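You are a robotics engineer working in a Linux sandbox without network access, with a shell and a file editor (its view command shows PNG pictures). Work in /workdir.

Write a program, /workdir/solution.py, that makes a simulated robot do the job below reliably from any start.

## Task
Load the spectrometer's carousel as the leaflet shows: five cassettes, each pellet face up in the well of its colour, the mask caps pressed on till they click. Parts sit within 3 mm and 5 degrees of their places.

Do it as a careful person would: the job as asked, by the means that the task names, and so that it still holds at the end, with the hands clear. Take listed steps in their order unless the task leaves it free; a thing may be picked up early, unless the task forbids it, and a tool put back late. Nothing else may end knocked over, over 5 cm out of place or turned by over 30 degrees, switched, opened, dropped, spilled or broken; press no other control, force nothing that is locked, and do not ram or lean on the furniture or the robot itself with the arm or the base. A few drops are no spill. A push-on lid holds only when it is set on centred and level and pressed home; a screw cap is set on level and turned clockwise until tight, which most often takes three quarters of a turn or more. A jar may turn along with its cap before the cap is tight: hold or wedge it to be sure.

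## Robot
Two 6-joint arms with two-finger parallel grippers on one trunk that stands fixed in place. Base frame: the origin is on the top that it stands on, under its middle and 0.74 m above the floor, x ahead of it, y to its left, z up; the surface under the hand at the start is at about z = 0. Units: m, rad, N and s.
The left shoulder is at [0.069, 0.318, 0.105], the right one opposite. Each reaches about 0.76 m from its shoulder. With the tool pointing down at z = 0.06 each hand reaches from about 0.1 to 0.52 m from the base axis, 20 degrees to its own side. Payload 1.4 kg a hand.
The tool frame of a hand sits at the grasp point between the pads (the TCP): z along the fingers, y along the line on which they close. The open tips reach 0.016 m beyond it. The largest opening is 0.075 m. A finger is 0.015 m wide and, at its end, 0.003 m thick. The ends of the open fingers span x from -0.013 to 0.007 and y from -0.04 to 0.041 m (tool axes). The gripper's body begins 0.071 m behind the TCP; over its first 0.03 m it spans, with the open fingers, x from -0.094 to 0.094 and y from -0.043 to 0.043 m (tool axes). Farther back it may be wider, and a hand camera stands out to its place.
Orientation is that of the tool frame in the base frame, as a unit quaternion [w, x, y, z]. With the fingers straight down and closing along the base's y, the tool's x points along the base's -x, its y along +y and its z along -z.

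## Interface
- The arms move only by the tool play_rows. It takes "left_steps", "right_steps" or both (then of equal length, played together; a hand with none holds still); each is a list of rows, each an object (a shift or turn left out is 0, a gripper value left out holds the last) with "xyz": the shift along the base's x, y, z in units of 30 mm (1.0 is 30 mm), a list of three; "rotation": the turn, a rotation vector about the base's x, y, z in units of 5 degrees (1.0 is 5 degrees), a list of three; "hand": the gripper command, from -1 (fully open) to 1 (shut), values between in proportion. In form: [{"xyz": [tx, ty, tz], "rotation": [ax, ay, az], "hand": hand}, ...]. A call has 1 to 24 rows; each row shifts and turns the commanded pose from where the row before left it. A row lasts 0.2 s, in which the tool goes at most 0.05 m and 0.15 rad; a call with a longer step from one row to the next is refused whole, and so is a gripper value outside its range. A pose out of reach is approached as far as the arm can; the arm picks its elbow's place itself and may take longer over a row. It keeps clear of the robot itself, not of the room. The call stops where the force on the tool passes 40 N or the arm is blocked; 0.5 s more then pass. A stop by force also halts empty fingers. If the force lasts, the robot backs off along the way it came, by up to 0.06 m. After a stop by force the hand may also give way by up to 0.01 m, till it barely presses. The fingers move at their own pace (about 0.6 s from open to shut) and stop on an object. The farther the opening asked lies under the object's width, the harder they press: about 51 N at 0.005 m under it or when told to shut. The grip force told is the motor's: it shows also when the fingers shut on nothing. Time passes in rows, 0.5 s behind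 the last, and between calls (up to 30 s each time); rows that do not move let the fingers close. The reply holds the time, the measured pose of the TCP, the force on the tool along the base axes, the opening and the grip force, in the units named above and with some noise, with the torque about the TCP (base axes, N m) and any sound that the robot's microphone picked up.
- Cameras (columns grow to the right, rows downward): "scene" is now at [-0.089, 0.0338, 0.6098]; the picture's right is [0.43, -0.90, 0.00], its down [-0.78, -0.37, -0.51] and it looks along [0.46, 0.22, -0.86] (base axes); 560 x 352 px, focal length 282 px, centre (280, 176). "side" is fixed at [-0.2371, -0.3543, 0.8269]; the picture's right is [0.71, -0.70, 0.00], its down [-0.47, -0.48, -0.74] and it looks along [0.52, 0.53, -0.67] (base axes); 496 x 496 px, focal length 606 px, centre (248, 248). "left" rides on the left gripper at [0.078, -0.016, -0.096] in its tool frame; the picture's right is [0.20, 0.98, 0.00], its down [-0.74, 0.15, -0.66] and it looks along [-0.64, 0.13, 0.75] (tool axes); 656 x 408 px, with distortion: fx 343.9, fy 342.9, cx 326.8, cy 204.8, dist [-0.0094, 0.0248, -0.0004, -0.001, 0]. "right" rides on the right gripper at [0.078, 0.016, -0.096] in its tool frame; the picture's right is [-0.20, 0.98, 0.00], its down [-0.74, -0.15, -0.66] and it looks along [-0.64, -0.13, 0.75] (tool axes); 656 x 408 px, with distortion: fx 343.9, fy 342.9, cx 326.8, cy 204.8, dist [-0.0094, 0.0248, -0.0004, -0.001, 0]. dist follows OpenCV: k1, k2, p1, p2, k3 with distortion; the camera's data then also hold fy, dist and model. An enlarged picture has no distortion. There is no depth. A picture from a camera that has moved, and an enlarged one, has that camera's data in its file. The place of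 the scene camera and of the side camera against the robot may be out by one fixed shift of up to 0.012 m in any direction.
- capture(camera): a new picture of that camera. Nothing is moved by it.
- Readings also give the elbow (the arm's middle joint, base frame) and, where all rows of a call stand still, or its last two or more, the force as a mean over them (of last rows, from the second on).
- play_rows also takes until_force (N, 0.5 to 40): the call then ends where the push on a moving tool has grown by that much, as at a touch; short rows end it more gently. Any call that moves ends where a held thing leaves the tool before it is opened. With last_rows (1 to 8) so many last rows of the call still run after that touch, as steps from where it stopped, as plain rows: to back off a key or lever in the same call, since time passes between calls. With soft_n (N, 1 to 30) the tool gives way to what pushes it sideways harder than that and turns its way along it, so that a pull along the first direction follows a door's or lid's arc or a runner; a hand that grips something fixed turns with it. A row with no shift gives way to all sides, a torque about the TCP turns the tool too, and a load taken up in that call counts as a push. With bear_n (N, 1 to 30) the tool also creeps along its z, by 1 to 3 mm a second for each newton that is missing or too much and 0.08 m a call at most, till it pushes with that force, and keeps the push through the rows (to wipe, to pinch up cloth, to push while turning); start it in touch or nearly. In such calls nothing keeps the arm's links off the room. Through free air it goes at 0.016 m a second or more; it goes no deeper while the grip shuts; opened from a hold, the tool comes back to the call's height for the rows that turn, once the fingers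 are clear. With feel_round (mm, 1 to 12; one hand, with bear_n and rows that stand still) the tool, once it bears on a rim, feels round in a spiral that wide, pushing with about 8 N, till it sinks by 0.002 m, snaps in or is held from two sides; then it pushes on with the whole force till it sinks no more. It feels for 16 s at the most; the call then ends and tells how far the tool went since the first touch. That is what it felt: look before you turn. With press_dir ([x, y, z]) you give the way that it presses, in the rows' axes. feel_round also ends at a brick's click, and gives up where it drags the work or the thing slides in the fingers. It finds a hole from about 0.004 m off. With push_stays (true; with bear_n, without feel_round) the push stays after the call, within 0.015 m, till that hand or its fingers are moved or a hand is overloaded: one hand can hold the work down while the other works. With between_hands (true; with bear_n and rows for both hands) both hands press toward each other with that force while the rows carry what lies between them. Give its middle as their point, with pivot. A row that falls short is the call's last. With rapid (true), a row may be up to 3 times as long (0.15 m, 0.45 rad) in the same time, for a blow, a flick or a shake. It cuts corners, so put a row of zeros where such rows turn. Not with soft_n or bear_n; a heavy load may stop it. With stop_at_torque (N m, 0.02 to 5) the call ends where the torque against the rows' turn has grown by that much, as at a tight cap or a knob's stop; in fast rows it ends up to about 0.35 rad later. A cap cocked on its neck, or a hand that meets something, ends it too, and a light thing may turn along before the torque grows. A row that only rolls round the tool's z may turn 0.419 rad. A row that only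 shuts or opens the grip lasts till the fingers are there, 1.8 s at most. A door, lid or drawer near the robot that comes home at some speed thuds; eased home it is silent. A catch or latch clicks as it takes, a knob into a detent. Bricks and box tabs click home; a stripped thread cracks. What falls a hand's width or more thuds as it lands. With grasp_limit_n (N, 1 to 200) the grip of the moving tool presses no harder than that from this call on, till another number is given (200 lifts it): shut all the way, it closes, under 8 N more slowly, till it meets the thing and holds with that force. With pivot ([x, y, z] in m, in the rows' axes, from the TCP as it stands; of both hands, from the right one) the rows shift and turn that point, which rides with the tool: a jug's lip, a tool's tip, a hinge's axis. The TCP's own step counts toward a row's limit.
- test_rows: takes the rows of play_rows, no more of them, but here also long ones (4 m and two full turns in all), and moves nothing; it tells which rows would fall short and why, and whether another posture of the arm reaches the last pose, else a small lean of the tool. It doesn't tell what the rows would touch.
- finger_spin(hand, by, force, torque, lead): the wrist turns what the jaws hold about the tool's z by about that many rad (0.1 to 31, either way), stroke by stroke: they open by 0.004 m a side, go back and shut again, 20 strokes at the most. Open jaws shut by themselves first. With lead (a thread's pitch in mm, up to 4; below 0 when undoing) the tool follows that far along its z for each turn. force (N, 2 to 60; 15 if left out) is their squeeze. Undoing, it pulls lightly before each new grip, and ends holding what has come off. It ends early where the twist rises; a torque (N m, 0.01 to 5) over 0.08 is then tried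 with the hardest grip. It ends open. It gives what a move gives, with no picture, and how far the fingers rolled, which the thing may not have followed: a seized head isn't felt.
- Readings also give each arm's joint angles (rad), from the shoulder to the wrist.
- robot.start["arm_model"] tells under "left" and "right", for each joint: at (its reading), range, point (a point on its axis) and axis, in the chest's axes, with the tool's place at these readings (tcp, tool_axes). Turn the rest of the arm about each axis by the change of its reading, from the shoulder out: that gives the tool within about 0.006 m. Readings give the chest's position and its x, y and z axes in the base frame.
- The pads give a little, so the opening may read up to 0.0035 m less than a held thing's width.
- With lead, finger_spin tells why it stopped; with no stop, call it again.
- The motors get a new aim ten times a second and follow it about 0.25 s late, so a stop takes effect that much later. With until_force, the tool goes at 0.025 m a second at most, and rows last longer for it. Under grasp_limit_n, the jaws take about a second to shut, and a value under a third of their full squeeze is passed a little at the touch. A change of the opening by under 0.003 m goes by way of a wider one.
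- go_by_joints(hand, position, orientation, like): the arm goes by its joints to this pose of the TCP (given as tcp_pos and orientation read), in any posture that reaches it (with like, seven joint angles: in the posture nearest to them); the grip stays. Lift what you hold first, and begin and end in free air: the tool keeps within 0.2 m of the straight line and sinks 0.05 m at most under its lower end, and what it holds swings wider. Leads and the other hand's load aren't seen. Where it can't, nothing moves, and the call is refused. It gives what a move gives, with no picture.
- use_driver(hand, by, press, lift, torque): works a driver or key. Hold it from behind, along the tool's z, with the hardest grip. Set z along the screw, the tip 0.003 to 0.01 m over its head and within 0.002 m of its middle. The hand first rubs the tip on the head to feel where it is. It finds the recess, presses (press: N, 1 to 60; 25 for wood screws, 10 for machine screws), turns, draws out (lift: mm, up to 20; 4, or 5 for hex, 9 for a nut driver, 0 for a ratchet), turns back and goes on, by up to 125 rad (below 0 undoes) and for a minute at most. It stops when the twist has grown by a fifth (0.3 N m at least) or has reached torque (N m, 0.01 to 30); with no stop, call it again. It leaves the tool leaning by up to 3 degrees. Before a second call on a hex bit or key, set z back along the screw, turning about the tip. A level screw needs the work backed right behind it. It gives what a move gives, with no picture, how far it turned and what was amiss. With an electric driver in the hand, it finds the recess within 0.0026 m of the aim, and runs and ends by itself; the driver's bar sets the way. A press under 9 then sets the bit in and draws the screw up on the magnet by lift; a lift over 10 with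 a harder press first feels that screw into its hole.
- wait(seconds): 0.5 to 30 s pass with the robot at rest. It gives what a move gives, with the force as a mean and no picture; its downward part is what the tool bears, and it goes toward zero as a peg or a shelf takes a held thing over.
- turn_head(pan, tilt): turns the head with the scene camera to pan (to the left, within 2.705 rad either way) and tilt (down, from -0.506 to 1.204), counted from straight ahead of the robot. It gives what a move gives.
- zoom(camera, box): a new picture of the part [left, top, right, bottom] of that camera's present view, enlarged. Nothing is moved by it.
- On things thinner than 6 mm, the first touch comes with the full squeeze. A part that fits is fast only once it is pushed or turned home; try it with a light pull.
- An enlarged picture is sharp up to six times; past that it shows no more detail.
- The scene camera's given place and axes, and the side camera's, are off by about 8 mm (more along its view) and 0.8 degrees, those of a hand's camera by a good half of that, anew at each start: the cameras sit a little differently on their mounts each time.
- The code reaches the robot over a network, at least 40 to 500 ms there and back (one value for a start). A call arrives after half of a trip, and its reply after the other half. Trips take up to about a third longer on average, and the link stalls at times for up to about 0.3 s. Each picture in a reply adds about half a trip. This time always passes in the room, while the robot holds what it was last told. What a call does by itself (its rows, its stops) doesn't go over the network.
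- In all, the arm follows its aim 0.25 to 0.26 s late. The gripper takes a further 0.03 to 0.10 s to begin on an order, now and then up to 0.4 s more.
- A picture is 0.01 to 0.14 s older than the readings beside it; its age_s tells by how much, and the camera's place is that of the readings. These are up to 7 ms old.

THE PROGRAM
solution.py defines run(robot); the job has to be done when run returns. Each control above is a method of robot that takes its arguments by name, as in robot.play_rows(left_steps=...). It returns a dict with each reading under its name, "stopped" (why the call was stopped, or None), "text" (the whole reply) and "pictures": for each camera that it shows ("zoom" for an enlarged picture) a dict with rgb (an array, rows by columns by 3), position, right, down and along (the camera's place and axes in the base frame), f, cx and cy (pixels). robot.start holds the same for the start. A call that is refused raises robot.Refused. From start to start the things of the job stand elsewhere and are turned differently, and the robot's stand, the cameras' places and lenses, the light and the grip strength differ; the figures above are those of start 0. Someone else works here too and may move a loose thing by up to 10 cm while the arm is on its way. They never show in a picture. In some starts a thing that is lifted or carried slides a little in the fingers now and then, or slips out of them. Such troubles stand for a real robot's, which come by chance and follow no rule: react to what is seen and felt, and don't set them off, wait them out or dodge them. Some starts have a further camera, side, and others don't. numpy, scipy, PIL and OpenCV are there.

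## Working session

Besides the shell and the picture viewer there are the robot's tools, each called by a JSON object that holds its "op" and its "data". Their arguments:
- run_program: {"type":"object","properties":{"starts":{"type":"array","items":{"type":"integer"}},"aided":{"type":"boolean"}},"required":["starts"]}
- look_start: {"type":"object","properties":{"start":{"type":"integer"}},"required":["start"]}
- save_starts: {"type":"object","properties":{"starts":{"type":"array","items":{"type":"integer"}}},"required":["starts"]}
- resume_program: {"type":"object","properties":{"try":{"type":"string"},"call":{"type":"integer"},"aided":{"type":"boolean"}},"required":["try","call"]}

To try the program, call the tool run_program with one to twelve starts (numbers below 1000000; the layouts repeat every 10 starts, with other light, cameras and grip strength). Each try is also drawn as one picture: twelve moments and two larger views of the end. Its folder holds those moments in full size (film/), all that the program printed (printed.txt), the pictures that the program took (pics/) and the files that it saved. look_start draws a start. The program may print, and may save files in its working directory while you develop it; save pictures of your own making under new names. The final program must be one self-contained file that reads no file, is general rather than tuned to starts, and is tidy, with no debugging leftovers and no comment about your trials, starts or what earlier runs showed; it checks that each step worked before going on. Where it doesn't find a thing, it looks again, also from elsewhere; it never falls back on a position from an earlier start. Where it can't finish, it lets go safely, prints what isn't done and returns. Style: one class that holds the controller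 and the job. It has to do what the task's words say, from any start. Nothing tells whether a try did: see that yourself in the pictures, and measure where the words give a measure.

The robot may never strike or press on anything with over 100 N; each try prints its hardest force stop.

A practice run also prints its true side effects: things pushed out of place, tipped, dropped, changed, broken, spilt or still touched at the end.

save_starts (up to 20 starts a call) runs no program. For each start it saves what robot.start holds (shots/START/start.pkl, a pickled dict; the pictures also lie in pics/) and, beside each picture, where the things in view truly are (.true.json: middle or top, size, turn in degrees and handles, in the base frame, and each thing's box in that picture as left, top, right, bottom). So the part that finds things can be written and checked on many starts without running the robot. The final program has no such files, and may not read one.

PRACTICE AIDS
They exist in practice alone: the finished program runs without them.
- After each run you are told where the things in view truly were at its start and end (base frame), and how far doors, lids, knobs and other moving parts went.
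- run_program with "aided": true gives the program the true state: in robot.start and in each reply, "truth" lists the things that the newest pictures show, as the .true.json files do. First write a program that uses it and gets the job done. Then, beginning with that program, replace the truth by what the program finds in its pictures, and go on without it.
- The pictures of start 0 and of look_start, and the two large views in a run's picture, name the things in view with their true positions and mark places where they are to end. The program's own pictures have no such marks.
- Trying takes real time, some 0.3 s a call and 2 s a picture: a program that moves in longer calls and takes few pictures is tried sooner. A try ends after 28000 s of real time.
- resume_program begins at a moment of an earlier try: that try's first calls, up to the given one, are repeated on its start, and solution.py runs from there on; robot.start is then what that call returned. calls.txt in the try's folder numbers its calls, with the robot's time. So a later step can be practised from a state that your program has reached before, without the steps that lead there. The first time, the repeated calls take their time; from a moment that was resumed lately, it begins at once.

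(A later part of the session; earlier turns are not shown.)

```bash
cd /workdir/dev; wc -l src/*.py; cat src/a_head.py src/b_model.py
```

```text
  218 src/a_head.py
   91 src/b_model.py
  302 src/c_vision.py
  282 src/d_map.py
  137 src/e_motion.py
  267 src/f_plan.py
  221 src/g_skill.py
  207 src/h_job.py
    4 src/z_run.py
 1729 total
"""Loads the spectrometer's carousel in the leaflet's order: bodies, supports, pellets, mask caps.

Every thing is found by fitting its outline to the edges in a picture. One Kalman filter holds the
places of the things together with the errors of the arms and cameras, so each picture also
calibrates the robot. Lengths are in metres, angles in radians; the table top is z = 0.
"""
from itertools import islice, product
from types import SimpleNamespace as Record

import cv2
import numpy as np
from scipy.optimize import linear_sum_assignment
from scipy.spatial.transform import Rotation

UP = np.array([0.0, 0.0, 1.0])

# The arms. Joints: swing, shoulder, elbow, wrist pitch, wrist yaw, roll.
SIDE = {"left": 1, "right": -1}
FOOT = {arm: np.array([0.06, 0.3 * side, 0.0]) for arm, side in SIDE.items()}
LINKS = ((2, (0.02, 0, 0.105)), (1, (0, 0, 0.264)), (1, (-0.06, 0, 0.245)),
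         (1, (0, 0, 0.074)), (0, (0, 0, 0)), (2, (0.044, 0, 0.1663)))
LINK_RADII = np.array([40, 40, 40, 40, 40, 40, 40, 40, 50, 62, 62, 52, 40, 40, 40]) / 1000
LOWER = np.array([-2.53, -1.49, 0.55, -1.49, -1.49, -2.01])
UPPER = np.array([2.53, 2.01, 3.0, 1.49, 1.49, 2.01])
STIFFNESS = np.array([80.0, 80.0, 80.0, 10.0, 10.0, 10.0])
LAG = np.array([0.007, 0.005, 0.006, 0.018, 0.016, 0.011])
LAG_PER_LOAD = np.array([0.0, 0.0027, 0.0024, 0.0, 0.0, 0.0])
SWING, SHOULDER = np.eye(6)[:2]
FOLDED = np.array([0.0, -0.62, 2.08, 1.42, 0.0, 0.0])
WIDEST = 0.075
PAD = np.array([-0.003, 0.0, 0.016])
FINGERTIP = np.array([0.005, 0.039, 0.016])
LEANS = np.arange(-0.6, 1.05, 0.1)
HEADINGS = np.radians(np.arange(-150, 151, 10))
CRUISE = 0.058
STEADY_ELBOW = 0.72

# The robot's own guard: balls (x, y, z, radius) on one side of the hand, the first two on its finger, are
# kept from rods (end, end, radius) in the pole and the feet.
GUARDED = np.array([(-6, 0, -9, 24), (-9, 7, -61, 32), (-78, 44, -73, 31), (-5, 33, -72, 18),
                    (-44, 0, -110, 40), (-44, 0, -160, 38)]) / 1000
OWN_PARTS = [((0.03, 0, 0), (-0.166, 0, 0.55), 0.016), ((0, 0, 0.02), (0, 0, 0.024), 0.047)]
OWN_PARTS += [(foot + (0, -0.072, 0.044), foot + (0, 0.072, 0.044), 0.03) for foot in FOOT.values()]
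OWN_PARTS += [(foot, foot + 0.105 * UP, 0.025) for foot in FOOT.values()]

# What the filter holds for each camera, with the spread expected before any picture.
SHIFT, TILT, MOUNT_SHIFT, MOUNT_TURN = slice(0, 3), slice(3, 6), slice(6, 9), slice(9, 12)
OFFSET, FLEX, DRIFT = slice(12, 18), slice(18, 24), slice(24, 30)
ARM_SPREAD = np.r_[0.015, 0.015, 0.006, 0.012, 0.012, 0.0, 0.004, 0.004, 0.006, [0.01] * 3,
                   0.02, 0.012, 0.012, 0.05, 0.05, 0.05, 0.0, 0.001, 0.001, 0.015, 0.015, 0.0,
                   0.002, 0.001, 0.001, 0.002, 0.002, 0.002]
SCENE_SPREAD = np.r_[0.002, 0.002, 0.008, 0.002, 0.002, 0.002, 0.006, 0.006, 0.01, [0.012] * 3]
GATE = 4.5
BLOCK = {"left": slice(0, 30), "right": slice(30, 60), "scene": slice(60, 72)}

# The map of bare table.
CELL = 0.01
GROUND = np.dstack(np.meshgrid(np.arange(-0.75, 1.05, CELL), np.arange(-1.25, 1.25, CELL), [0.0],
                               indexing="ij"))


def shape(radius, height, circles, wall=(), chamfer=0.0, **more):
    """A round thing. Circles are (radius, height, side): 0 on top, 1 outside, -1 inside; its rim is the first."""
    spans = {0: np.arange(0, 360, 10), 1: np.arange(-80, 81, 10), -1: np.arange(120, 241, 10)}
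    rows = [(r, z, np.radians(angle), side, 0) for r, z, side in circles for angle in spans[side]]
    rows += [(radius, z, 0, 0, hand) for z in (np.linspace(*wall) if wall else ()) for hand in (-1, 1)]
    r, z, angle, side, flank = np.array(rows).T
    return Record(radius=radius, height=height, r=r, z=z, angle=angle, side=side, flank=flank,
                  rim=np.arange(len(r)) < 36, chamfer=chamfer * (z == chamfer), **more)


# face: radius at which the colour shows; hold: height of the fingertips on the part; drag: the push
# (N) under which it slides without tipping; entries and seat: heights of its foot in the carousel
# where it meets a guide and where it rests.
KINDS = {
    "well": shape(0.033, 0.008, [(0.033, 0.008, 0), (0.0285, 0.008, 0), (0.0265, 0.006, -1),
                                 (0.033, 0.0, 1)], face=0.031, seat=0.022),
    "body": shape(0.026, 0.032, [(0.02255, 0.032, 0), (0.02085, 0.032, 0), (0.026, 0.0241, 1),
                                 (0.026, 0.002, 1)], (0.004, 0.022, 5), 0.002,
                  face=0.0217, hold=0.011, drag=0.4, entries=[0.030], seat=0.022),
    "support": shape(0.01945, 0.039, [(0.01945, 0.039, 0), (0.01745, 0.039, 0), (0.01945, 0.0025, 1)],
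                     (0.005, 0.036, 9), 0.0025, face=0.008, hold=0.0295, drag=1.0, entries=[0.054], seat=0.026),
    "pellet": shape(0.0157, 0.0107, [(0.0157, 0.0107, 0), (0.0158, 0.0054, 1)], (0.006, 0.01, 2),
                    face=0.008, hold=0.0035, drag=6.0, entries=[0.065], seat=0.062),
    "cap": shape(0.0273, 0.0306, [(0.0273, 0.0306, 0), (0.0146, 0.0306, 0), (0.0273, 0.0008, 1)],
                 (0.003, 0.028, 7), face=0.021, hold=0.012, drag=2.0, entries=[0.067, 0.054], seat=0.046),
}
UNDERSIDES = {
    "body": shape(0.026, 0.032, [(0.026, 0.030, 0), (0.026, 0.0079, 1)], (0.01, 0.028, 5)),
    "support": shape(0.01945, 0.039, [(0.01945, 0.0365, 0), (0.01945, 0.0, 1)], (0.003, 0.034, 9)),
    "pellet": shape(0.0157, 0.0107, [(0.0158, 0.0107, 0), (0.0157, 0.0, 1)], (0.002, 0.008, 2)),
    "cap": shape(0.0273, 0.0306, [(0.0273, 0.0306, 0), (0.0273, 0.0008, 1)], (0.003, 0.028, 7)),
}
ORDER = ("body", "support", "pellet", "cap")
PITCH_RADIUS, DISC_RADIUS = 0.07, 0.108
LYING = [np.array([np.cos(angle), np.sin(angle), 0.0]) for angle in np.radians(np.arange(0, 180, 15))]
PATIENCE = 36

# Redness, yellowness and brightness against the table's.
TONES = {"green": (-0.72, 0.16, -0.17), "black": (-0.03, -0.16, -1.15), "orange": (0.45, 0.56, -0.22),
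         "white": (-0.06, -0.13, 0.33), "red": (0.74, -0.03, -0.9)}


def norm(vectors):
    return np.linalg.norm(vectors, axis=-1)


def unit(vectors):
    return vectors / (norm(vectors)[..., None] + 1e-12)


def wrapped(angle):
    return (angle + np.pi) % (2 * np.pi) - np.pi


def from_rod(points, start, end):
    """The distances of points from a straight piece between two ends."""
    along = np.subtract(end, start)
    share = ((points - start) * along).sum(-1) / (along * along).sum(-1)
    return norm(points - start - share.clip(0, 1)[..., None] * along)


def any_plan(plans):
    return next(filter(None, plans), None)


def cheapest(plans):
    return min(filter(None, plans), key=lambda plan: plan.cost, default=None)


def spin(vector):
    return Rotation.from_rotvec(vector).as_matrix()


def turn(axis, angle):
    """Rotation matrices about the x, y or z axis (0, 1, 2)."""
    matrix = np.zeros(np.shape(angle) + (3, 3))
    i, j = (axis + 1) % 3, (axis + 2) % 3
    matrix[..., axis, axis] = 1
    matrix[..., i, i] = matrix[..., j, j] = np.cos(angle)
    matrix[..., j, i], matrix[..., i, j] = np.sin(angle), -np.sin(angle)
    return matrix


def attitude(heading, lean, roll=0.0):
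    """Tool axes with the fingers leaning from straight down toward a heading."""
    return turn(2, heading) @ turn(1, np.pi - lean) @ turn(2, roll)


def folded(joints, share=1.0):
    """A posture drawn in toward the folded one, at the same swing."""
    return joints + share * (FOLDED - joints) * (1 - SWING)


def half_height(form, upward):
    """Half the height that a thing takes up when its axis has this upward part."""
    return form.height / 2 * abs(upward) + form.radius * np.sqrt(max(0.0, 1 - upward ** 2))


def resting(axis):
    """The nearest of the ways in which a thing's axis can point when it rests on the table."""
    return np.sign(axis[2]) * UP if abs(axis[2]) > 0.5 else unit(axis * (1, 1, 0))


def held_as(part, foot, axis, aside=False):
    """A part's place in a tool's frame, with the lean of the tool at which the part is upright."""
    axis = unit(axis * (1, 0, 1))
    return Record(part=part, foot=foot, axis=axis, lean=np.arctan2(-axis[0], -axis[2]), aside=aside)


def forward(joints):
    """The ends of the links, the TCP last, and the tool's axes, seen from the arm's foot."""
    axes, place, places = np.eye(3), np.zeros(3), []
    for j, (axis, link) in enumerate(LINKS):
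        axes = axes @ turn(axis, joints[..., j])
        place = place + axes @ link
        places.append(place)
    return np.stack(places, -2), axes


def inverse(place, axes):
    """The elbow-up joints for a tool pose seen from the arm's foot; NaN where there are none."""
    wrist = place - axes @ LINKS[5][1]
    swing = np.arctan2(wrist[..., 1], wrist[..., 0])
    local = turn(2, -swing) @ axes
    pitch = (np.arctan2(local[..., 0, 2], local[..., 2, 2]) + 1) % (2 * np.pi) - 1
    out = norm(wrist[..., :2]) - 0.02 - 0.074 * np.sin(pitch)
    high = wrist[..., 2] - 0.105 - 0.074 * np.cos(pitch)
    upper, fore = 0.264, np.hypot(0.06, 0.245)
    cosine = (out ** 2 + high ** 2 - upper ** 2 - fore ** 2) / (2 * upper * fore)
    bend = np.arccos(np.where(abs(cosine) <= 1, cosine, np.nan))
    shoulder = np.arctan2(out, high) - np.arctan2(fore * np.sin(bend), upper + fore * cosine)
    elbow = bend + np.arctan2(0.06, 0.245)
    return np.stack([swing, shoulder, elbow, pitch - shoulder - elbow,
                     -np.arcsin(np.clip(local[..., 1, 2], -1, 1)),
                     np.arctan2(local[..., 1, 0], local[..., 1, 1])], -1)


def weight(joints):
    """Roughly the torque of the arm's own weight on each joint (N m)."""
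    pitch, yaw = joints[..., 1:4].sum(-1), joints[..., 4]
    wrist = np.sin(pitch) * (0.4 + 0.65 * np.cos(yaw))
    elbow = wrist + 4.0 * np.sin(joints[..., 1] + joints[..., 2] - 0.24)
    shoulder = elbow + 7.5 * np.sin(joints[..., 1])
    return np.stack([0 * yaw, shoulder, elbow, wrist, 0.65 * np.cos(pitch) * np.sin(yaw), 0 * yaw], -1)


def finger_points(opening):
    """Points on the inner and outer faces of both fingers, in the tool's frame."""
    points = []
    for back in (0.0, 0.008, 0.018, 0.03, 0.044, 0.06, 0.076):
        width = 0.015 + 0.95 * back + 0.6 * max(0.0, back - 0.044)
        for x in np.linspace(0.005, 0.005 - width, 2 + int(width / 0.02)):
            points += [(x, opening / 2 + y, 0.016 - back) for y in (0.0, 0.003 + 0.33 * back)]
    return np.array(points), np.array(points) * (1, -1, 1)


class CarouselLoader:
    """The controller and the job."""

    def __init__(self, robot):
        self.robot, self.reading = robot, robot.start
        self.state = np.zeros(72)
        self.spread = np.diag(np.r_[ARM_SPREAD, ARM_SPREAD, SCENE_SPREAD] ** 2)
        self.things, self.shunned, self.calibrated, self.snapped = [], [], [], False
        self.surveys, self.searches, self.search_until = 0, 0, 10
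        self.tumbled, self.least_elbow, self.guard_margin = set(), STEADY_ELBOW, 0.0
        self.mount, self.command, self.table_tones = {}, {}, {camera: [] for camera in BLOCK}
        self.bare = (abs(GROUND[..., :2] - (0.18, 0)) < (0.1, 0.17)).all(-1)
        self.votes, self.inland = np.zeros((2,) + self.bare.shape)
        self.doubt = np.ones(self.bare.shape)
        self.held, self.last_view = dict.fromkeys(SIDE), dict.fromkeys(SIDE)
        self.extra_lag = {arm: np.zeros((3, 6)) for arm in SIDE}
        for arm in SIDE:
            places, axes = forward(self.joints(arm))
            picture = robot.start["pictures"][arm]
            self.mount[arm] = (axes.T @ (picture["position"] - FOOT[arm] - places[-1]), axes.T @ self.axes_of(picture))

    # ---------------------------------------------------------------- the robot's true pose

    def joints(self, arm):
        read, sign = self.reading[arm + "_joint angles"], -SIDE[arm]
        return np.array([sign * read[0], read[1], read[3], read[4], sign * (read[5] - np.pi / 2), sign * read[6]])

    def chain(self, arm, joints, errors=None):
        """Where the ends of the links and the tool's axes truly are at these readings."""
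        errors = self.state[BLOCK[arm]] if errors is None else errors
        places, axes = forward(joints + errors[OFFSET] + errors[DRIFT] + errors[FLEX] * weight(joints))
        tilt = spin(errors[TILT])
        return FOOT[arm] + errors[SHIFT] + places @ tilt.T, tilt @ axes

    def base(self, arm):
        return FOOT[arm] + self.state[BLOCK[arm]][SHIFT]

    def polar(self, arm, points):
        """The bearing and the distance of points from an arm's base."""
        away = points - self.base(arm)
        return np.arctan2(away[..., 1], away[..., 0]), norm(away[..., :2])

    def pose(self, arm, joints=None, errors=None):
        places, axes = self.chain(arm, self.joints(arm) if joints is None else joints, errors)
        return places[..., -1, :], axes

    def solve(self, arm, place, axes):
        """The readings at which the tool truly has this pose; NaN where it is out of reach."""
        errors = self.state[BLOCK[arm]]
        tilt = spin(errors[TILT])
        unloaded = inverse((place - FOOT[arm] - errors[SHIFT]) @ tilt, tilt.T @ axes) - errors[OFFSET] - errors[DRIFT]
        joints = unloaded - errors[FLEX] * weight(unloaded - errors[FLEX] * weight(unloaded))
        return np.where(((joints >= LOWER) & (joints <= UPPER)).all(-1, keepdims=True), joints, np.nan)

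    def jacobian(self, arm, joints, point):
        """How a point that rides with the tool moves with each joint."""
        places, axes = self.pose(arm, joints + 1e-5 * np.eye(7, 6))
        points = places + axes @ point
        return (points[:6] - points[6]).T / 1e-5

    @staticmethod
    def hand_points(opening):
        """Balls (x, y, z, radius) that fill the hand, in the tool's frame."""
        fingers = np.pad(np.vstack(finger_points(opening)), ((0, 0), (0, 1)))
        palm = [(x, y, -0.073, 0.018) for x in (-0.085, -0.044, -0.003) for y in (-0.028, 0, 0.028)]
        motor = [(-0.044, 0, z, 0.034) for z in (-0.11, -0.14, -0.17)]
        stalk = [(x, 0, -0.12, 0.014) for x in (0.0, 0.03, 0.06)]
        return np.vstack([fingers, palm, motor, stalk])

    def body(self, arm, joints, opening=WIDEST, laden=True):
        """Balls that fill the hand, what it holds and, last, the links: their centres and radii."""
        places, axes = self.chain(arm, joints)
        balls = np.vstack([self.hand_points(opening), (0.091, -0.019 * SIDE[arm], -0.111, 0.019)])
        if self.held[arm] and laden:
            hold, form = self.held[arm], KINDS[self.held[arm].part.kind]
            rim = self.circle(hold.foot, form.radius, hold.axis)[::3]
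            balls = np.vstack([balls, np.pad([*rim, *(rim + form.height * hold.axis)], ((0, 0), (0, 1)))])
        centres = places[..., -1:, :] + balls[:, :3] @ np.swapaxes(axes, -1, -2)
        shares = np.linspace(1, 0.2, 5)[:, None]
        links = [places[..., j:j + 1, :] * (1 - shares) + places[..., j + 1:j + 2, :] * shares for j in (2, 1, 0)]
        return np.concatenate([centres, *links], -2), np.r_[balls[:, 3], LINK_RADII]

    def camera_pose(self, view, errors):
        if view.camera in SIDE:
            place, axes = self.pose(view.camera, view.joints, errors)
            eye, axes = place + axes @ self.mount[view.camera][0], axes @ self.mount[view.camera][1]
        else:
            eye, axes = view.given[0] + errors[SHIFT], spin(errors[TILT]) @ view.given[1]
        return eye + axes @ errors[MOUNT_SHIFT], axes @ spin(errors[MOUNT_TURN])

    def place_view(self, view):
        view.eye, view.axes = self.camera_pose(view, self.state[BLOCK[view.camera]])
```

```bash
cd /workdir/dev; cat src/c_vision.py src/d_map.py
```

```text
    # ---------------------------------------------------------------- pictures

    def view_of(self, camera, picture):
        """A picture without distortion, with what is needed to work out where it was taken."""
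        focal = np.array([picture["f"], picture.get("fy") or picture["f"]])
        centre = np.array([picture["cx"], picture["cy"]]) - 0.5
        rgb = np.ascontiguousarray(picture["rgb"][..., :3], np.uint8)
        if np.any(picture.get("dist")):
            lens = np.array([[focal[0], 0, centre[0]], [0, focal[1], centre[1]], [0, 0, 1]])
            maps = cv2.initUndistortRectifyMap(lens, np.array(picture["dist"], float), None, lens,
                                               rgb.shape[1::-1], cv2.CV_32FC1)
            rgb = cv2.remap(rgb, *maps, cv2.INTER_CUBIC, borderMode=cv2.BORDER_REPLICATE)
        view = Record(camera=camera, rgb=rgb, focal=focal, centre=centre, levels={}, focus=None,
                      size=np.array(rgb.shape[1::-1]), covered=np.zeros(rgb.shape[:2], np.uint8),
                      given=(np.array(picture["position"]), self.axes_of(picture)))
        if camera in SIDE:
            view.joints = self.joints(camera)
        self.place_view(view)
        if camera in SIDE:
            self.cover_fingers(view, self.reading[camera + "_opening"])
        view.screens = self.screens(view)
        self.find_table(view)
        return view

    def preview(self, arm, joints):
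        """The view that a hand's camera would have at a posture, without a picture."""
        picture = self.robot.start["pictures"][arm]
        view = Record(camera=arm, joints=joints, focal=np.full(2, picture["f"]), size=np.array(picture["rgb"].shape[1::-1]),
                      centre=np.array([picture["cx"], picture["cy"]]), covered=np.zeros(picture["rgb"].shape[:2], np.uint8))
        self.place_view(view)
        return view

    @staticmethod
    def axes_of(picture):
        return Rotation.from_matrix(np.array([picture[k] for k in ("right", "down", "along")]).T).as_matrix()

    def cover_fingers(self, view, opening):
        """Marks the pixels that the hand itself takes up."""
        place, axes = self.pose(view.camera, view.joints)
        palm = np.array([(x, y, z) for x in (-0.08, 0.008) for y in (-0.05, 0.05) for z in (-0.07, -0.075)])
        for points in (*finger_points(opening), palm):
            pixels = self.project(view, place + points @ axes.T)[0]
            cv2.fillConvexPoly(view.covered, cv2.convexHull(np.int32(pixels)), 1)
        slack = np.sqrt(self.spread[BLOCK[view.camera], BLOCK[view.camera]][MOUNT_SHIFT, MOUNT_SHIFT].trace())
        view.covered = cv2.dilate(view.covered, np.ones((2 * int(2 + 1500 * slack) + 1,) * 2, np.uint8))

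    def find_table(self, view):
        """Works out each pixel's tone against the table's: redness, yellowness and brightness."""
        tone = np.log(cv2.GaussianBlur(view.rgb, (0, 0), 1) + np.float32(8)) @ np.float32([[1, 0, 0], [-1, 1, 1], [0, -1, 0]])
        points, earlier = GROUND[self.bare][::5], self.table_tones[view.camera]
        samples = self.sample(view, tone, points[~self.shadowed(view, points, view.screens)])
        if len(samples) > 40 or not earlier:
            earlier.append(np.median(samples if len(samples) else tone.reshape(-1, 3), 0))
        usual = sorted(earlier, key=lambda tone: tone[1])[len(earlier) // 2]
        samples = samples[(abs(samples - usual) < (0.05, 0.06, 0.6)).all(-1)]
        view.tone = tone - (np.median(samples, 0) if len(samples) > 40 else usual)
        view.table = (abs(view.tone - (0, 0.01, -0.15)) < (0.04, 0.06, 0.5)).all(-1) & (view.covered == 0)
        view.table &= view.rgb[..., 2] < 250

    def sample(self, view, image, points):
        """An image's values at those points that the picture shows."""
        pixels, depth = self.project(view, points)
        at = np.int32(pixels[(depth > 0.03) & self.open_at(view, pixels)] + 0.5)
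        return image[at[:, 1], at[:, 0]]

    @staticmethod
    def project(view, points):
        """Pixels and depths of points."""
        local = (points - view.eye) @ view.axes
        depth = local[..., 2]
        return view.centre + view.focal * local[..., :2] / np.maximum(depth, 0.01)[..., None], depth

    @staticmethod
    def open_at(view, pixels, margin=2):
        """Whether pixels lie in the picture and off the hand."""
        inside = ((pixels > margin) & (pixels < view.size - 1 - margin)).all(-1)
        at = np.int32(np.clip(pixels, 0, view.size - 1))
        return inside & (view.covered[at[..., 1], at[..., 0]] == 0)

    @staticmethod
    def level(view, step):
        """The picture shrunk by a factor, with its edges as complex numbers of the doubled angle."""
        if step not in view.levels:
            lab = cv2.cvtColor(view.rgb.astype(np.float32) / 255, cv2.COLOR_RGB2Lab)
            lab = np.ascontiguousarray(cv2.GaussianBlur(lab, (0, 0), 0.7 * step)[::step, ::step])
            across, down = (cv2.Scharr(lab, -1, *order) / 32 for order in ((1, 0), (0, 1)))
            doubled = ((across + 1j * down) ** 2).sum(2)
            power = abs(doubled)
            faint = max(0.5, 2.5 * np.sqrt(np.median(power)))
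            thin = cv2.Canny(np.int16(across * 100), np.int16(down * 100), 50 * faint, 50 * faint,
                             L2gradient=True) > 0
            field = thin * doubled / (power + faint ** 2)
            real, imag = (3 * cv2.GaussianBlur(np.float32(part), (0, 0), 1.1) for part in (field.real, field.imag))
            field = (real + 1j * imag) / np.maximum(1, np.hypot(real, imag))
            view.levels[step] = Record(lab=lab, field=field, faint=faint)
        return view.levels[step]

    def outline(self, view, kind, foot, axis):
        """Points on a thing's edges, their pixels, their normals there, and which face the camera."""
        form = KINDS[kind]
        if ((view.eye - foot) * axis).sum(-1).mean() < form.height / 2 and kind in UNDERSIDES:
            form, foot, axis = UNDERSIDES[kind], foot + form.height * axis, -axis
        foot, axis = foot[..., None, :], axis[..., None, :]
        above = ((view.eye - foot) * axis).sum(-1)
        toward = view.eye - foot - above[..., None] * axis
        reach, ahead = norm(toward), unit(toward)
        aside = np.cross(axis, ahead)
        angle = form.angle + form.flank * np.arccos(np.minimum(1, form.radius / (reach + 1e-9)))
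        cos, sin = np.cos(angle)[..., None], np.sin(angle)[..., None]
        before = reach * cos[..., 0] - form.r
        cut = form.chamfer * (before > above - form.z)
        points = foot + (form.r - cut)[..., None] * (cos * ahead + sin * aside) + (form.z - cut)[..., None] * axis
        tangents = np.where(form.flank[:, None] != 0, axis, cos * aside - sin * ahead)
        pixels, depth = self.project(view, points)
        along = self.project(view, points + 1e-4 * tangents)[0] - pixels
        normals = np.exp(1j * np.arctan2(along[..., 0], -along[..., 1]))
        facing = np.where(form.side != 0, form.side * before > 0, (above > form.z) | form.rim & (before > 0))
        facing = np.where(form.flank != 0, reach > 1.3 * form.radius, facing)
        return points, pixels, normals, facing & (depth > 0.03) & self.open_at(view, pixels)

    @staticmethod
    def shadowed(view, points, screens):
        """Which points are hidden from the camera by upright cylinders (x, y, radius, foot, top)."""
        if not len(screens):
            return np.zeros(len(points), bool)
        x, y, radius, foot, top = np.asarray(screens).T[:, :, None]
        ray = view.eye - points
        rise = np.maximum(ray[:, 2], 1e-6)
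        first = np.maximum(0, (foot - points[:, 2]) / rise)
        last = np.minimum(1, (top - points[:, 2]) / rise)
        dx, dy = points[:, 0] - x, points[:, 1] - y
        nearest = np.clip(-(dx * ray[:, 0] + dy * ray[:, 1]) / (norm(ray[:, :2]) ** 2 + 1e-12), first, last)
        return ((first < last) & (np.hypot(dx + nearest * ray[:, 0], dy + nearest * ray[:, 1]) < radius)).any(0)

    def agreement(self, view, kind, feet, axes, step, use=True):
        """How well the picture's edges follow the outline at each of many poses, from -1 to 1."""
        field = self.level(view, step).field
        _, pixels, normals, shown = self.outline(view, kind, feet, axes)
        shown = shown & use
        at = np.int32(np.clip(pixels / step + 0.5, 0, np.array(field.shape[::-1]) - 1))
        match = (field[at[..., 1], at[..., 0]] * normals.conj() ** 2).real
        return (match * shown).sum(-1) / np.maximum(shown.sum(-1), 0.6 * np.mean(use) * shown.shape[-1])

    def step_for(self, view, kind, foot):
        """The shrinking factor at which a thing's radius takes some 10 to 20 pixels."""
        size = view.focal[0] * KINDS[kind].radius / np.maximum(self.project(view, foot)[1], 0.03)
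        return 2 ** np.int32(np.clip(np.log2(size / 10), 0, 3))

    def fit(self, view, kind, foot, axis=UP, screens=(), lean=0.03):
        """Moves a thing's outline onto the picture's edges, from coarse to fine.

        Returns its pose, the share of the visible outline that lies on an edge, how many points more
        do so than not, the share that is visible and the covariance of the middle of its top.
        """
        form = KINDS[kind]
        top = foot + form.height * axis
        ray, far, lean = unit(top - view.eye), norm(top - view.eye), lean if abs(axis[2]) > 0.5 else 0.25
        prior = np.diag([0, 0, 0] + [lean ** -2] * 3) + np.pad(np.eye(3) / (0.03 * far) ** 2, (0, 3))
        offsets, change = np.arange(-3.5, 3.6, 0.5), np.zeros(6)
        steps = [step for step in (8, 4, 2, 1) if step <= self.step_for(view, kind, foot)]
        for step in sorted(2 * steps + [1], reverse=True):
            level = self.level(view, step)
            now_top, now_axis = top + change[:3], spin(change[3:]) @ axis
            points, pixels, normals, shown = self.outline(view, kind, now_top - form.height * now_axis, now_axis)
            shown &= ~self.shadowed(view, points, screens)
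            if shown.sum() < 12:
                return None
            points, pixels, normals = points[shown], pixels[shown], normals[shown]
            line = (pixels[:, 0] + 1j * pixels[:, 1])[:, None] / step + normals[:, None] * offsets
            profile, left, right = (
                cv2.remap(level.lab, np.float32(at.real), np.float32(at.imag), cv2.INTER_LINEAR,
                          borderMode=cv2.BORDER_REPLICATE)
                for at in (line, line + 1j * normals[:, None], line - 1j * normals[:, None]))
            slope = norm(profile[:, 2:] - profile[:, :-2])
            skew = norm(left - right)[:, 1:-1] / 2
            peak = (slope[:, 1:-1] >= slope[:, 2:]) & (slope[:, 1:-1] > slope[:, :-2])
            peak &= (slope > np.maximum(0.7 * level.faint, 2 * skew))[:, 1:-1]
            best = (peak * slope[:, 1:-1] ** 0.5 * np.exp(-offsets[2:-2] ** 2 / 3)).argmax(1)
            before, at, after = (slope[np.arange(len(best)), best + k] for k in range(3))
            miss = offsets[2:-2][best] + 0.25 * (before - after) / np.minimum(before - 2 * at + after, -1e-6)
            miss = np.where(peak.any(1), miss, 9.0)
            normal = np.stack([normals.real, normals.imag], 1)
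            depth = (points - view.eye) @ view.axes[:, 2]
            pull = np.c_[normal * view.focal, -(normal * (pixels - view.centre)).sum(1)] @ view.axes.T
            pull = pull / depth[:, None] / step
            rows, move = np.c_[pull, np.cross(points - now_top, pull)], np.zeros(6)
            for scale in (1.5, 0.8, 0.5):
                trust = peak.any(1) * at / (at + level.faint) / (1 + ((miss - rows @ move) / scale) ** 2)
                information = rows.T @ (trust[:, None] * rows) + prior
                move = np.linalg.solve(information, rows.T @ (trust * miss) - prior @ change)
            change += move
        top, axis = top + change[:3], spin(change[3:]) @ axis
        slack = 0.5 + 0.00025 * view.focal[0] / far
        pixel = far / view.focal[0]
        spread = (np.linalg.inv(information)[:3, :3] + np.eye(3) * (0.00015 ** 2 + (0.5 * pixel) ** 2)
                  + np.outer(ray, ray) * (far * (0.003 + 0.25 * pixel / form.radius)) ** 2)
        hits = abs(miss - rows @ move) < slack
        return Record(kind=kind, top=top, axis=axis, foot=top - form.height * axis, spread=spread,
                      quality=hits.mean(), evidence=hits.sum() - (~hits).sum(), shown=shown.mean())

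    def refit(self, view, fit, screens=()):
        """Fits a thing again as it would rest; a kind that may have tumbled is also tried end for end."""
        poses = [(fit.foot, resting(fit.axis)), (fit.top, -resting(fit.axis))][:1 + (fit.kind in self.tumbled)]
        fits = (self.fit(view, fit.kind, foot, axis, screens) for foot, axis in poses)
        return max(filter(None, fits), key=lambda fit: fit.evidence + 4 * fit.axis[2], default=None)

    def search(self, view, kind, height, axes, near=None, within=np.inf, screens=(), most=10):
        """Fits for the likeliest places of a thing that rests at a height with its axis in one of some ways.

        It is sought all over the picture, or else with its foot near a point.
        """
        form, found, tall = KINDS[kind], [], 2 * half_height(KINDS[kind], axes[0][2])
        use, steps = True, (1, 2, 4, 8)
        if near is not None:
            steps = (self.step_for(view, kind, near),)
            use = ~self.shadowed(view, self.outline(view, kind, near, axes[0])[0], screens)
        for step in steps:
            pixels = np.dstack(np.meshgrid(*(np.arange(0, size, 1.5 * step) for size in view.size)))
            rays = np.dstack([(pixels - view.centre) / view.focal, np.ones(pixels.shape[:2])]) @ view.axes.T
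            depth = (view.eye[2] - height - tall) / np.maximum(-rays[..., 2], 1e-6)
            ground = view.eye + rays * depth[..., None] - tall * UP
            tried = (depth > 0.04) & (depth < view.focal[0] * form.radius / 6)
            if near is None:
                tried &= (self.step_for(view, kind, ground) == step) & self.in_reach(ground)
                tried &= (unit(rays)[..., 2] < -0.3) & (view.focus is None or norm(ground - view.focus) < 0.15)
                tried &= self.stands_out(view, kind, step)[np.int32(pixels[..., 1]), np.int32(pixels[..., 0])]
            else:
                tried &= norm(self.foot_over(kind, ground, axes[0]) - near) < within + 2 * step * depth / view.focal[0]
            scores = np.zeros((len(axes), *depth.shape), np.float32)
            for score, axis in zip(scores, axes if tried.any() else ()):
                batches = np.array_split(self.foot_over(kind, ground[tried], axis), 1 + tried.sum() // 500)
                score[tried] = np.concatenate([self.agreement(view, kind, batch, axis, step, use) for batch in batches])
            score = scores.max(0)
            peaks = (score > 0.22) & (score == cv2.dilate(score, np.ones((5, 5), np.uint8)))
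            found += zip(score[peaks], ground[peaks], np.array(axes)[scores.argmax(0)[peaks]])
< truncated lines 237-327 >
...       self.state, self.spread = np.pad(self.state, (0, 2)), np.pad(self.spread, (0, 2))
        self.state[thing.slot], thing.height, thing.axis = foot[:2], foot[2], axis
        self.spread[thing.slot], self.spread[:, thing.slot] = 0, 0
        self.spread[thing.slot, thing.slot] = np.eye(2) * spread ** 2
        self.forget(thing)
        self.things.append(thing)

    def forget(self, thing):
        if thing in self.things:
            self.things.remove(thing)

    def loose(self, kind):
        return [thing for thing in self.things if thing.kind == kind and thing.well is None]

    def sensitivity(self, view, point, slot):
        """How a point's seeming place moves with the filter's state; with no slot it rides with the tool."""
        arm = point - view.eye
        rows = np.zeros((3, len(self.state)))
        block = rows[:, BLOCK[view.camera]]
        block[:] = np.cross(arm, view.turns).T - view.shifts.T
        if slot is None:
            block[:, :MOUNT_SHIFT.start] = block[:, MOUNT_TURN.stop:] = 0
        else:
            rows[:2, slot] = np.eye(2)
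        return rows

    def correct(self, view, expected, seen, spread, slot=None, trial=False):
        """Takes in where a point was seen, unless that is too far off; tells how far, in deviations."""
        rows = self.sensitivity(view, expected, slot)
        cross = self.spread @ rows.T
        weights = np.linalg.inv(1.005 * rows @ cross + spread)
        surprise = np.sqrt((seen - expected) @ weights @ (seen - expected))
        if surprise < GATE and not trial:
            self.state += cross @ weights @ (seen - expected)
            self.spread -= cross @ weights @ cross.T
            self.spread = (self.spread + self.spread.T) / 2
            self.place_view(view)
        return surprise

    def begin_view(self, view):
        """Renews the errors that change from pose to pose and works out what each does to the camera."""
        block = BLOCK[view.camera]
        drift = np.arange(72)[block][DRIFT if view.camera in SIDE else TILT]
        fresh = ARM_SPREAD[DRIFT] if view.camera in SIDE else SCENE_SPREAD[TILT]
        kept = 0.0
        if view.camera in SIDE and self.last_view[view.camera]:
            kept = 0.95 * np.exp(-norm(view.joints - self.last_view[view.camera].joints) / 0.5)
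        self.state[drift] *= kept
        self.spread[drift] *= kept
        self.spread[:, drift] *= kept
        self.spread[drift, drift] += (1 - kept ** 2) * fresh ** 2
        self.last_view[view.camera] = view
        self.place_view(view)
        nudged = [self.camera_pose(view, self.state[block] + nudge) for nudge in 1e-6 * np.eye(block.stop - block.start)]
        view.shifts = np.array([eye - view.eye for eye, _ in nudged]) / 1e-6
        view.turns = Rotation.from_matrix([axes @ view.axes.T for _, axes in nudged]).as_rotvec() / 1e-6

    def cylinder(self, thing, pose=None):
        """An upright cylinder (x, y, radius, foot, top) round a thing, where the map has it or at a pose."""
        form, (foot, axis) = KINDS[thing.kind], pose or (self.foot(thing), thing.axis)
        middle, half = foot + form.height / 2 * axis, half_height(form, axis[2])
        return (*middle[:2], np.hypot(form.radius, form.height / 2 * norm(axis[:2])), middle[2] - half, middle[2] + half)

    def fixtures(self):
        """Cylinders round the robot's pole, the columns and plates of its arms, and the carousel."""
        found = [(0, 0, 0.052, 0, 0.045), (0, 0, 0.044, 0.04, 0.075)]
        found += [(0.01 - 0.3 * z, 0, 0.027, z - 0.015, z + 0.015) for z in np.arange(0.06, 0.55, 0.03)]
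        for arm in SIDE:
            x, y, _ = self.base(arm)
            found.append((x, y, 0.045, 0, 0.135))
            found += [(x + dx, y + dy, 0.014, 0, 0.006) for dx in (-0.024, 0, 0.024) for dy in np.linspace(-0.088, 0.088, 10)]
        wells = self.loose("well")
        if len(wells) == 5:
            centre = self.carousel()
            found += [(*centre[:2], DISC_RADIUS, 0, 0.022), (*centre[:2], 0.02, 0, 0.032)]
            red = unit(next(self.foot(well) for well in wells if well.colour == "red") - centre)
            for corner in turn(2, np.pi / 4 + np.arange(4) * np.pi / 2) @ red:
                found += [(*(centre + far * corner)[:2], (0.136 - far) * 0.72, 0, 0.012) for far in (0.1, 0.116, 0.127)]
        return found

    def obstacles(self, spared=()):
        return self.fixtures() + [self.cylinder(thing) for thing in self.things if thing not in spared]

    def around(self, part, spared=()):
        """The obstacles near a part, without those that it stands in or on."""
        foot, form = self.ground(part), KINDS[part.kind]
        return [(x, y, radius, low, top) for x, y, radius, low, top in self.obstacles([part, *spared])
                if np.hypot(x - foot[0], y - foot[1]) > 0.012 or top > foot[2] + form.hold + 0.004]

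    def carousel(self):
        return np.mean([self.foot(well) for well in self.loose("well")], 0)

    def arm_cylinders(self, arm):
        centres, radii = self.body(arm, self.joints(arm))
        return [(x, y, radius, z - radius, z + radius) for (x, y, z), radius in zip(centres, radii) if radius > 0.015] + \
               [(x, y, 0.03, z - 0.02, z + 0.02) for x, y, z in centres[radii == 0][::6]]

    def screens(self, view):
        """Cylinders that may hide things from a camera, apart from the things themselves."""
        found = [cylinder for cylinder in self.fixtures() if cylinder[4] > 0.015]
        for arm in SIDE:
            if arm != view.camera:
                found += self.arm_cylinders(arm)
            if self.held[arm]:
                pose = self.held_pose(arm, view.joints if arm == view.camera else None)
                found.append(np.add(self.cylinder(self.held[arm].part, pose), (0, 0, 0.002, -0.001, 0.001)))
        return found

    def held_pose(self, arm, joints=None):
        place, axes = self.pose(arm, joints)
        return place + axes @ self.held[arm].foot, axes @ self.held[arm].axis

    def match(self, view, thing):
        """Looks for a thing where it is expected. Returns its fit, if any, and how much of it should show."""
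        form, foot, top = KINDS[thing.kind], self.foot(thing), self.top(thing)
        depth = self.project(view, top)[1]
        if not 0.04 < depth < view.focal[0] * form.radius / 6.5:
            return None, 0
        points, _, _, shown = self.outline(view, thing.kind, foot, thing.axis)
        screens = view.screens + [self.cylinder(other) for other in self.things if other is not thing]
        if shown.mean() < 0.25 or (share := np.mean(shown & ~self.shadowed(view, points, screens))) < 0.25:
            return None, 0
        rows = self.sensitivity(view, top, thing.slot)
        unsure = 3 * np.sqrt(np.linalg.eigvalsh(view.axes[:, :2].T @ rows @ self.spread @ rows.T @ view.axes[:, :2])[1])
        vague = unsure * view.focal[0] / depth > 2.5 * self.step_for(view, thing.kind, foot)
        if vague and share < 0.45:
            return None, 0
        fits = [self.fit(view, thing.kind, foot, thing.axis, screens)]
        if vague:
            within = min(0.08, unsure * norm(view.eye - top) / (view.eye - top)[2])
            fits += self.search(view, thing.kind, self.ground(thing)[2], [thing.axis], foot, within, screens, most=3)
        fits = [fit for fit in fits if fit and fit.quality > (0.42 if share > 0.6 else 0.55)
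                and self.colour_of(view, fit, screens, thing.colour) == thing.colour]
        for fit in fits:
            fit.screens, top = screens, foot + form.height * resting(fit.axis)
            fit.surprise = self.correct(view, top, fit.top, fit.spread, thing.slot, trial=True)
        fits = [fit for fit in fits if fit.surprise < GATE]
        plain = unsure < form.radius and view.focal[0] * form.radius / depth > 10 and unit(view.eye - top)[2] > 0.45
        return min(fits, key=lambda fit: fit.surprise ** 2 - 20 * fit.quality, default=None), share * plain

    def observe(self, view, discover=()):
        """Corrects the map with a picture, drops what has gone and enters new things of the given kinds."""
        self.begin_view(view)
        view.seen, missed = [], []
        for thing in sorted(self.things, key=lambda thing: (thing.colour == "plain", norm(self.foot(thing) - view.eye))):
            fit, share = self.match(view, thing) if not thing.well or thing is thing.well.stack[-1] else (None, 0)
            if fit:
                thing.score, thing.fit, thing.axis = min(thing.score + 1, 4), fit, resting(fit.axis)
                self.correct(view, self.top(thing), fit.top, fit.spread, thing.slot)
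                view.seen.append(thing)
            elif share > 0.5 and not thing.well and not thing.stack:
                missed.append((thing, share))
        for thing, share in missed:
            face = self.sample(view, view.table, self.circle(self.top(thing), KINDS[thing.kind].face, thing.axis))
            thing.score -= 4 if face.sum() > 27 and thing.kind != "well" else share > 0.85
            if thing.score <= 0 and view.seen:
                self.lose(thing)
        for kind in discover:
            self.discover(view, kind)
        self.map_table(view, bool(discover) and view.focus is None)

    def lose(self, thing):
        self.forget(thing)
        self.suspect(self.foot(thing))

    def suspect(self, place):
        """Has the table round a place searched again before the job goes on."""
        self.doubt += np.exp(-(norm((GROUND - place)[..., :2]) / 0.12) ** 2)
        self.search_until = max(self.search_until, self.searches + 3)

    def discover(self, view, kind):
        form = KINDS[kind]
        height, enough = form.seat if kind == "well" else 0.0, 0.63 if kind == "pellet" else 0.54
        fits = self.search(view, kind, height, [UP])
        if kind in self.tumbled and view.camera in SIDE:
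            fits += self.search(view, kind, height, LYING)
        fits = (self.refit(view, fit) for fit in fits if fit.quality >= 0.5 and fit.shown >= 0.6)
        for fit in sorted(filter(None, fits), key=lambda fit: -fit.quality):
            colour, axis = self.colour_of(view, fit), resting(fit.axis)
            if not colour or fit.quality < enough or (kind != "well" and self.table_around(view, fit) < 0.25):
                continue
            level = self.foot_over(kind, height * UP, axis)[2]
            top = view.eye + (fit.top - view.eye) * (view.eye[2] - level - form.height * axis[2]) / (view.eye - fit.top)[2]
            middle = top - form.height / 2 * axis
            rivals = [thing for thing in self.things if thing.kind == kind and thing.colour == colour != "plain"
                      or norm((self.ground(thing) - middle)[:2]) < 0.8 * (form.radius + KINDS[thing.kind].radius)]
            if any(thing.well or thing.stack or thing.score > 1 or thing.fit.quality > fit.quality - 0.05
                   for thing in rivals):
                continue
            thing = Record(slot=None, kind=kind, colour=colour, well=None, score=1, fit=fit, stack=[],
                           failures=0, jammed=False)
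            fit.screens = ()
            self.set_down(thing, top - form.height * axis, 0.1, axis)
            if self.correct(view, self.top(thing), fit.top, fit.spread, thing.slot) >= GATE:
                rivals = [thing]
            view.seen.append(thing)
            for rival in rivals:
                self.forget(rival)

    def map_table(self, view, searched):
        """Notes where the picture shows bare table, and lowers the doubt wherever it was searched."""
        pixels, depth = self.project(view, GROUND)
        cells = np.nonzero((depth > 0.05) & (depth < view.focal[0] / 450) & self.open_at(view, pixels, 8))
        table = cv2.morphologyEx(np.uint8(view.table), cv2.MORPH_OPEN, np.ones((9, 9), np.uint8))
        bare = self.sample(view, table, GROUND[cells]) > 0
        hidden = self.shadowed(view, GROUND[cells], view.screens + [self.cylinder(thing) for thing in self.things])
        self.votes[cells] = np.clip(self.votes[cells] + np.where(bare, 1, -0.6 * ~hidden), -2, 3)
        self.bare[cells] = self.votes[cells] > 0
        if searched:
            self.doubt[cells] *= np.where(bare, 0.02, np.where(hidden, 0.9, 0.2))
        unknown = cv2.morphologyEx(np.uint8(~self.bare & ~self.taken() & ~self.near_base()), cv2.MORPH_OPEN,
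                                   cv2.getStructuringElement(cv2.MORPH_ELLIPSE, (9, 9)))
        inside, outside = (cv2.distanceTransform(mask, cv2.DIST_L2, 5) for mask in (unknown, 1 - unknown))
        self.inland = CELL * (inside - outside)

    def taken(self):
        """The cells that known things stand on."""
        mask = np.zeros(self.bare.shape, np.uint8)
        for x, y, radius, foot, _ in self.obstacles():
            if foot < 0.03:
                cv2.circle(mask, [int(at) for at in self.cell(np.array([x, y]))[::-1]], int(radius / CELL), 1, -1)
        return mask > 0

    def near_base(self):
        return np.minimum(*(self.polar(arm, GROUND)[1] for arm in SIDE)) < 0.23

    @staticmethod
    def cell(points):
        at = np.clip(np.rint((points[..., :2] - GROUND[0, 0, :2]) / CELL), 0, np.array(GROUND.shape[:2]) - 1)
        return tuple(np.moveaxis(at.astype(int), -1, 0))

    def find_fingertips(self, views):
        """Ties the hand's camera to its fingertips, which stay dark in every picture."""
        view, dark = views[-1], np.max([view.tone[..., 2] for view in views], 0) < -0.75
        place, axes = self.pose(view.camera, view.joints)
        for side in (-1, 1):
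            tip = place + axes @ (FINGERTIP * (1, side, 1))
            pixel, depth = self.project(view, tip)
            left, top = np.int32(pixel) - 40
            count, labels, boxes, _ = cv2.connectedComponentsWithStats(np.uint8(dark[top:top + 90, left:left + 80]))
            fingers = [k for k in range(1, count) if boxes[k, 1] > 0 and boxes[k, 1] + boxes[k, 3] == 90]
            if fingers:
                rows, columns = np.nonzero(labels == max(fingers, key=lambda k: boxes[k, 4]))
                end = rows < rows.min() + 4
                found = np.array([left + columns[end].mean(), top + rows[end].mean() - 1.5])
                ray = view.axes @ np.r_[(found - view.centre) / view.focal, 1]
                self.correct(view, tip, view.eye + depth * ray, np.eye(3) * 0.0004 ** 2 + np.outer(ray, ray))

    def picture(self, camera, box=None):
        reply = self.robot.zoom(camera=camera, box=box) if box else self.robot.capture(camera=camera)
        return self.view_of(camera, reply["pictures"]["zoom" if box else camera])

    def look(self, camera, discover=(), box=None, focus=None):
        """Takes a picture into the map; with a focus, new things are sought only round that point."""
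        view = self.picture(camera, box)
        view.focus = focus
        self.observe(view, discover)
        return view
```

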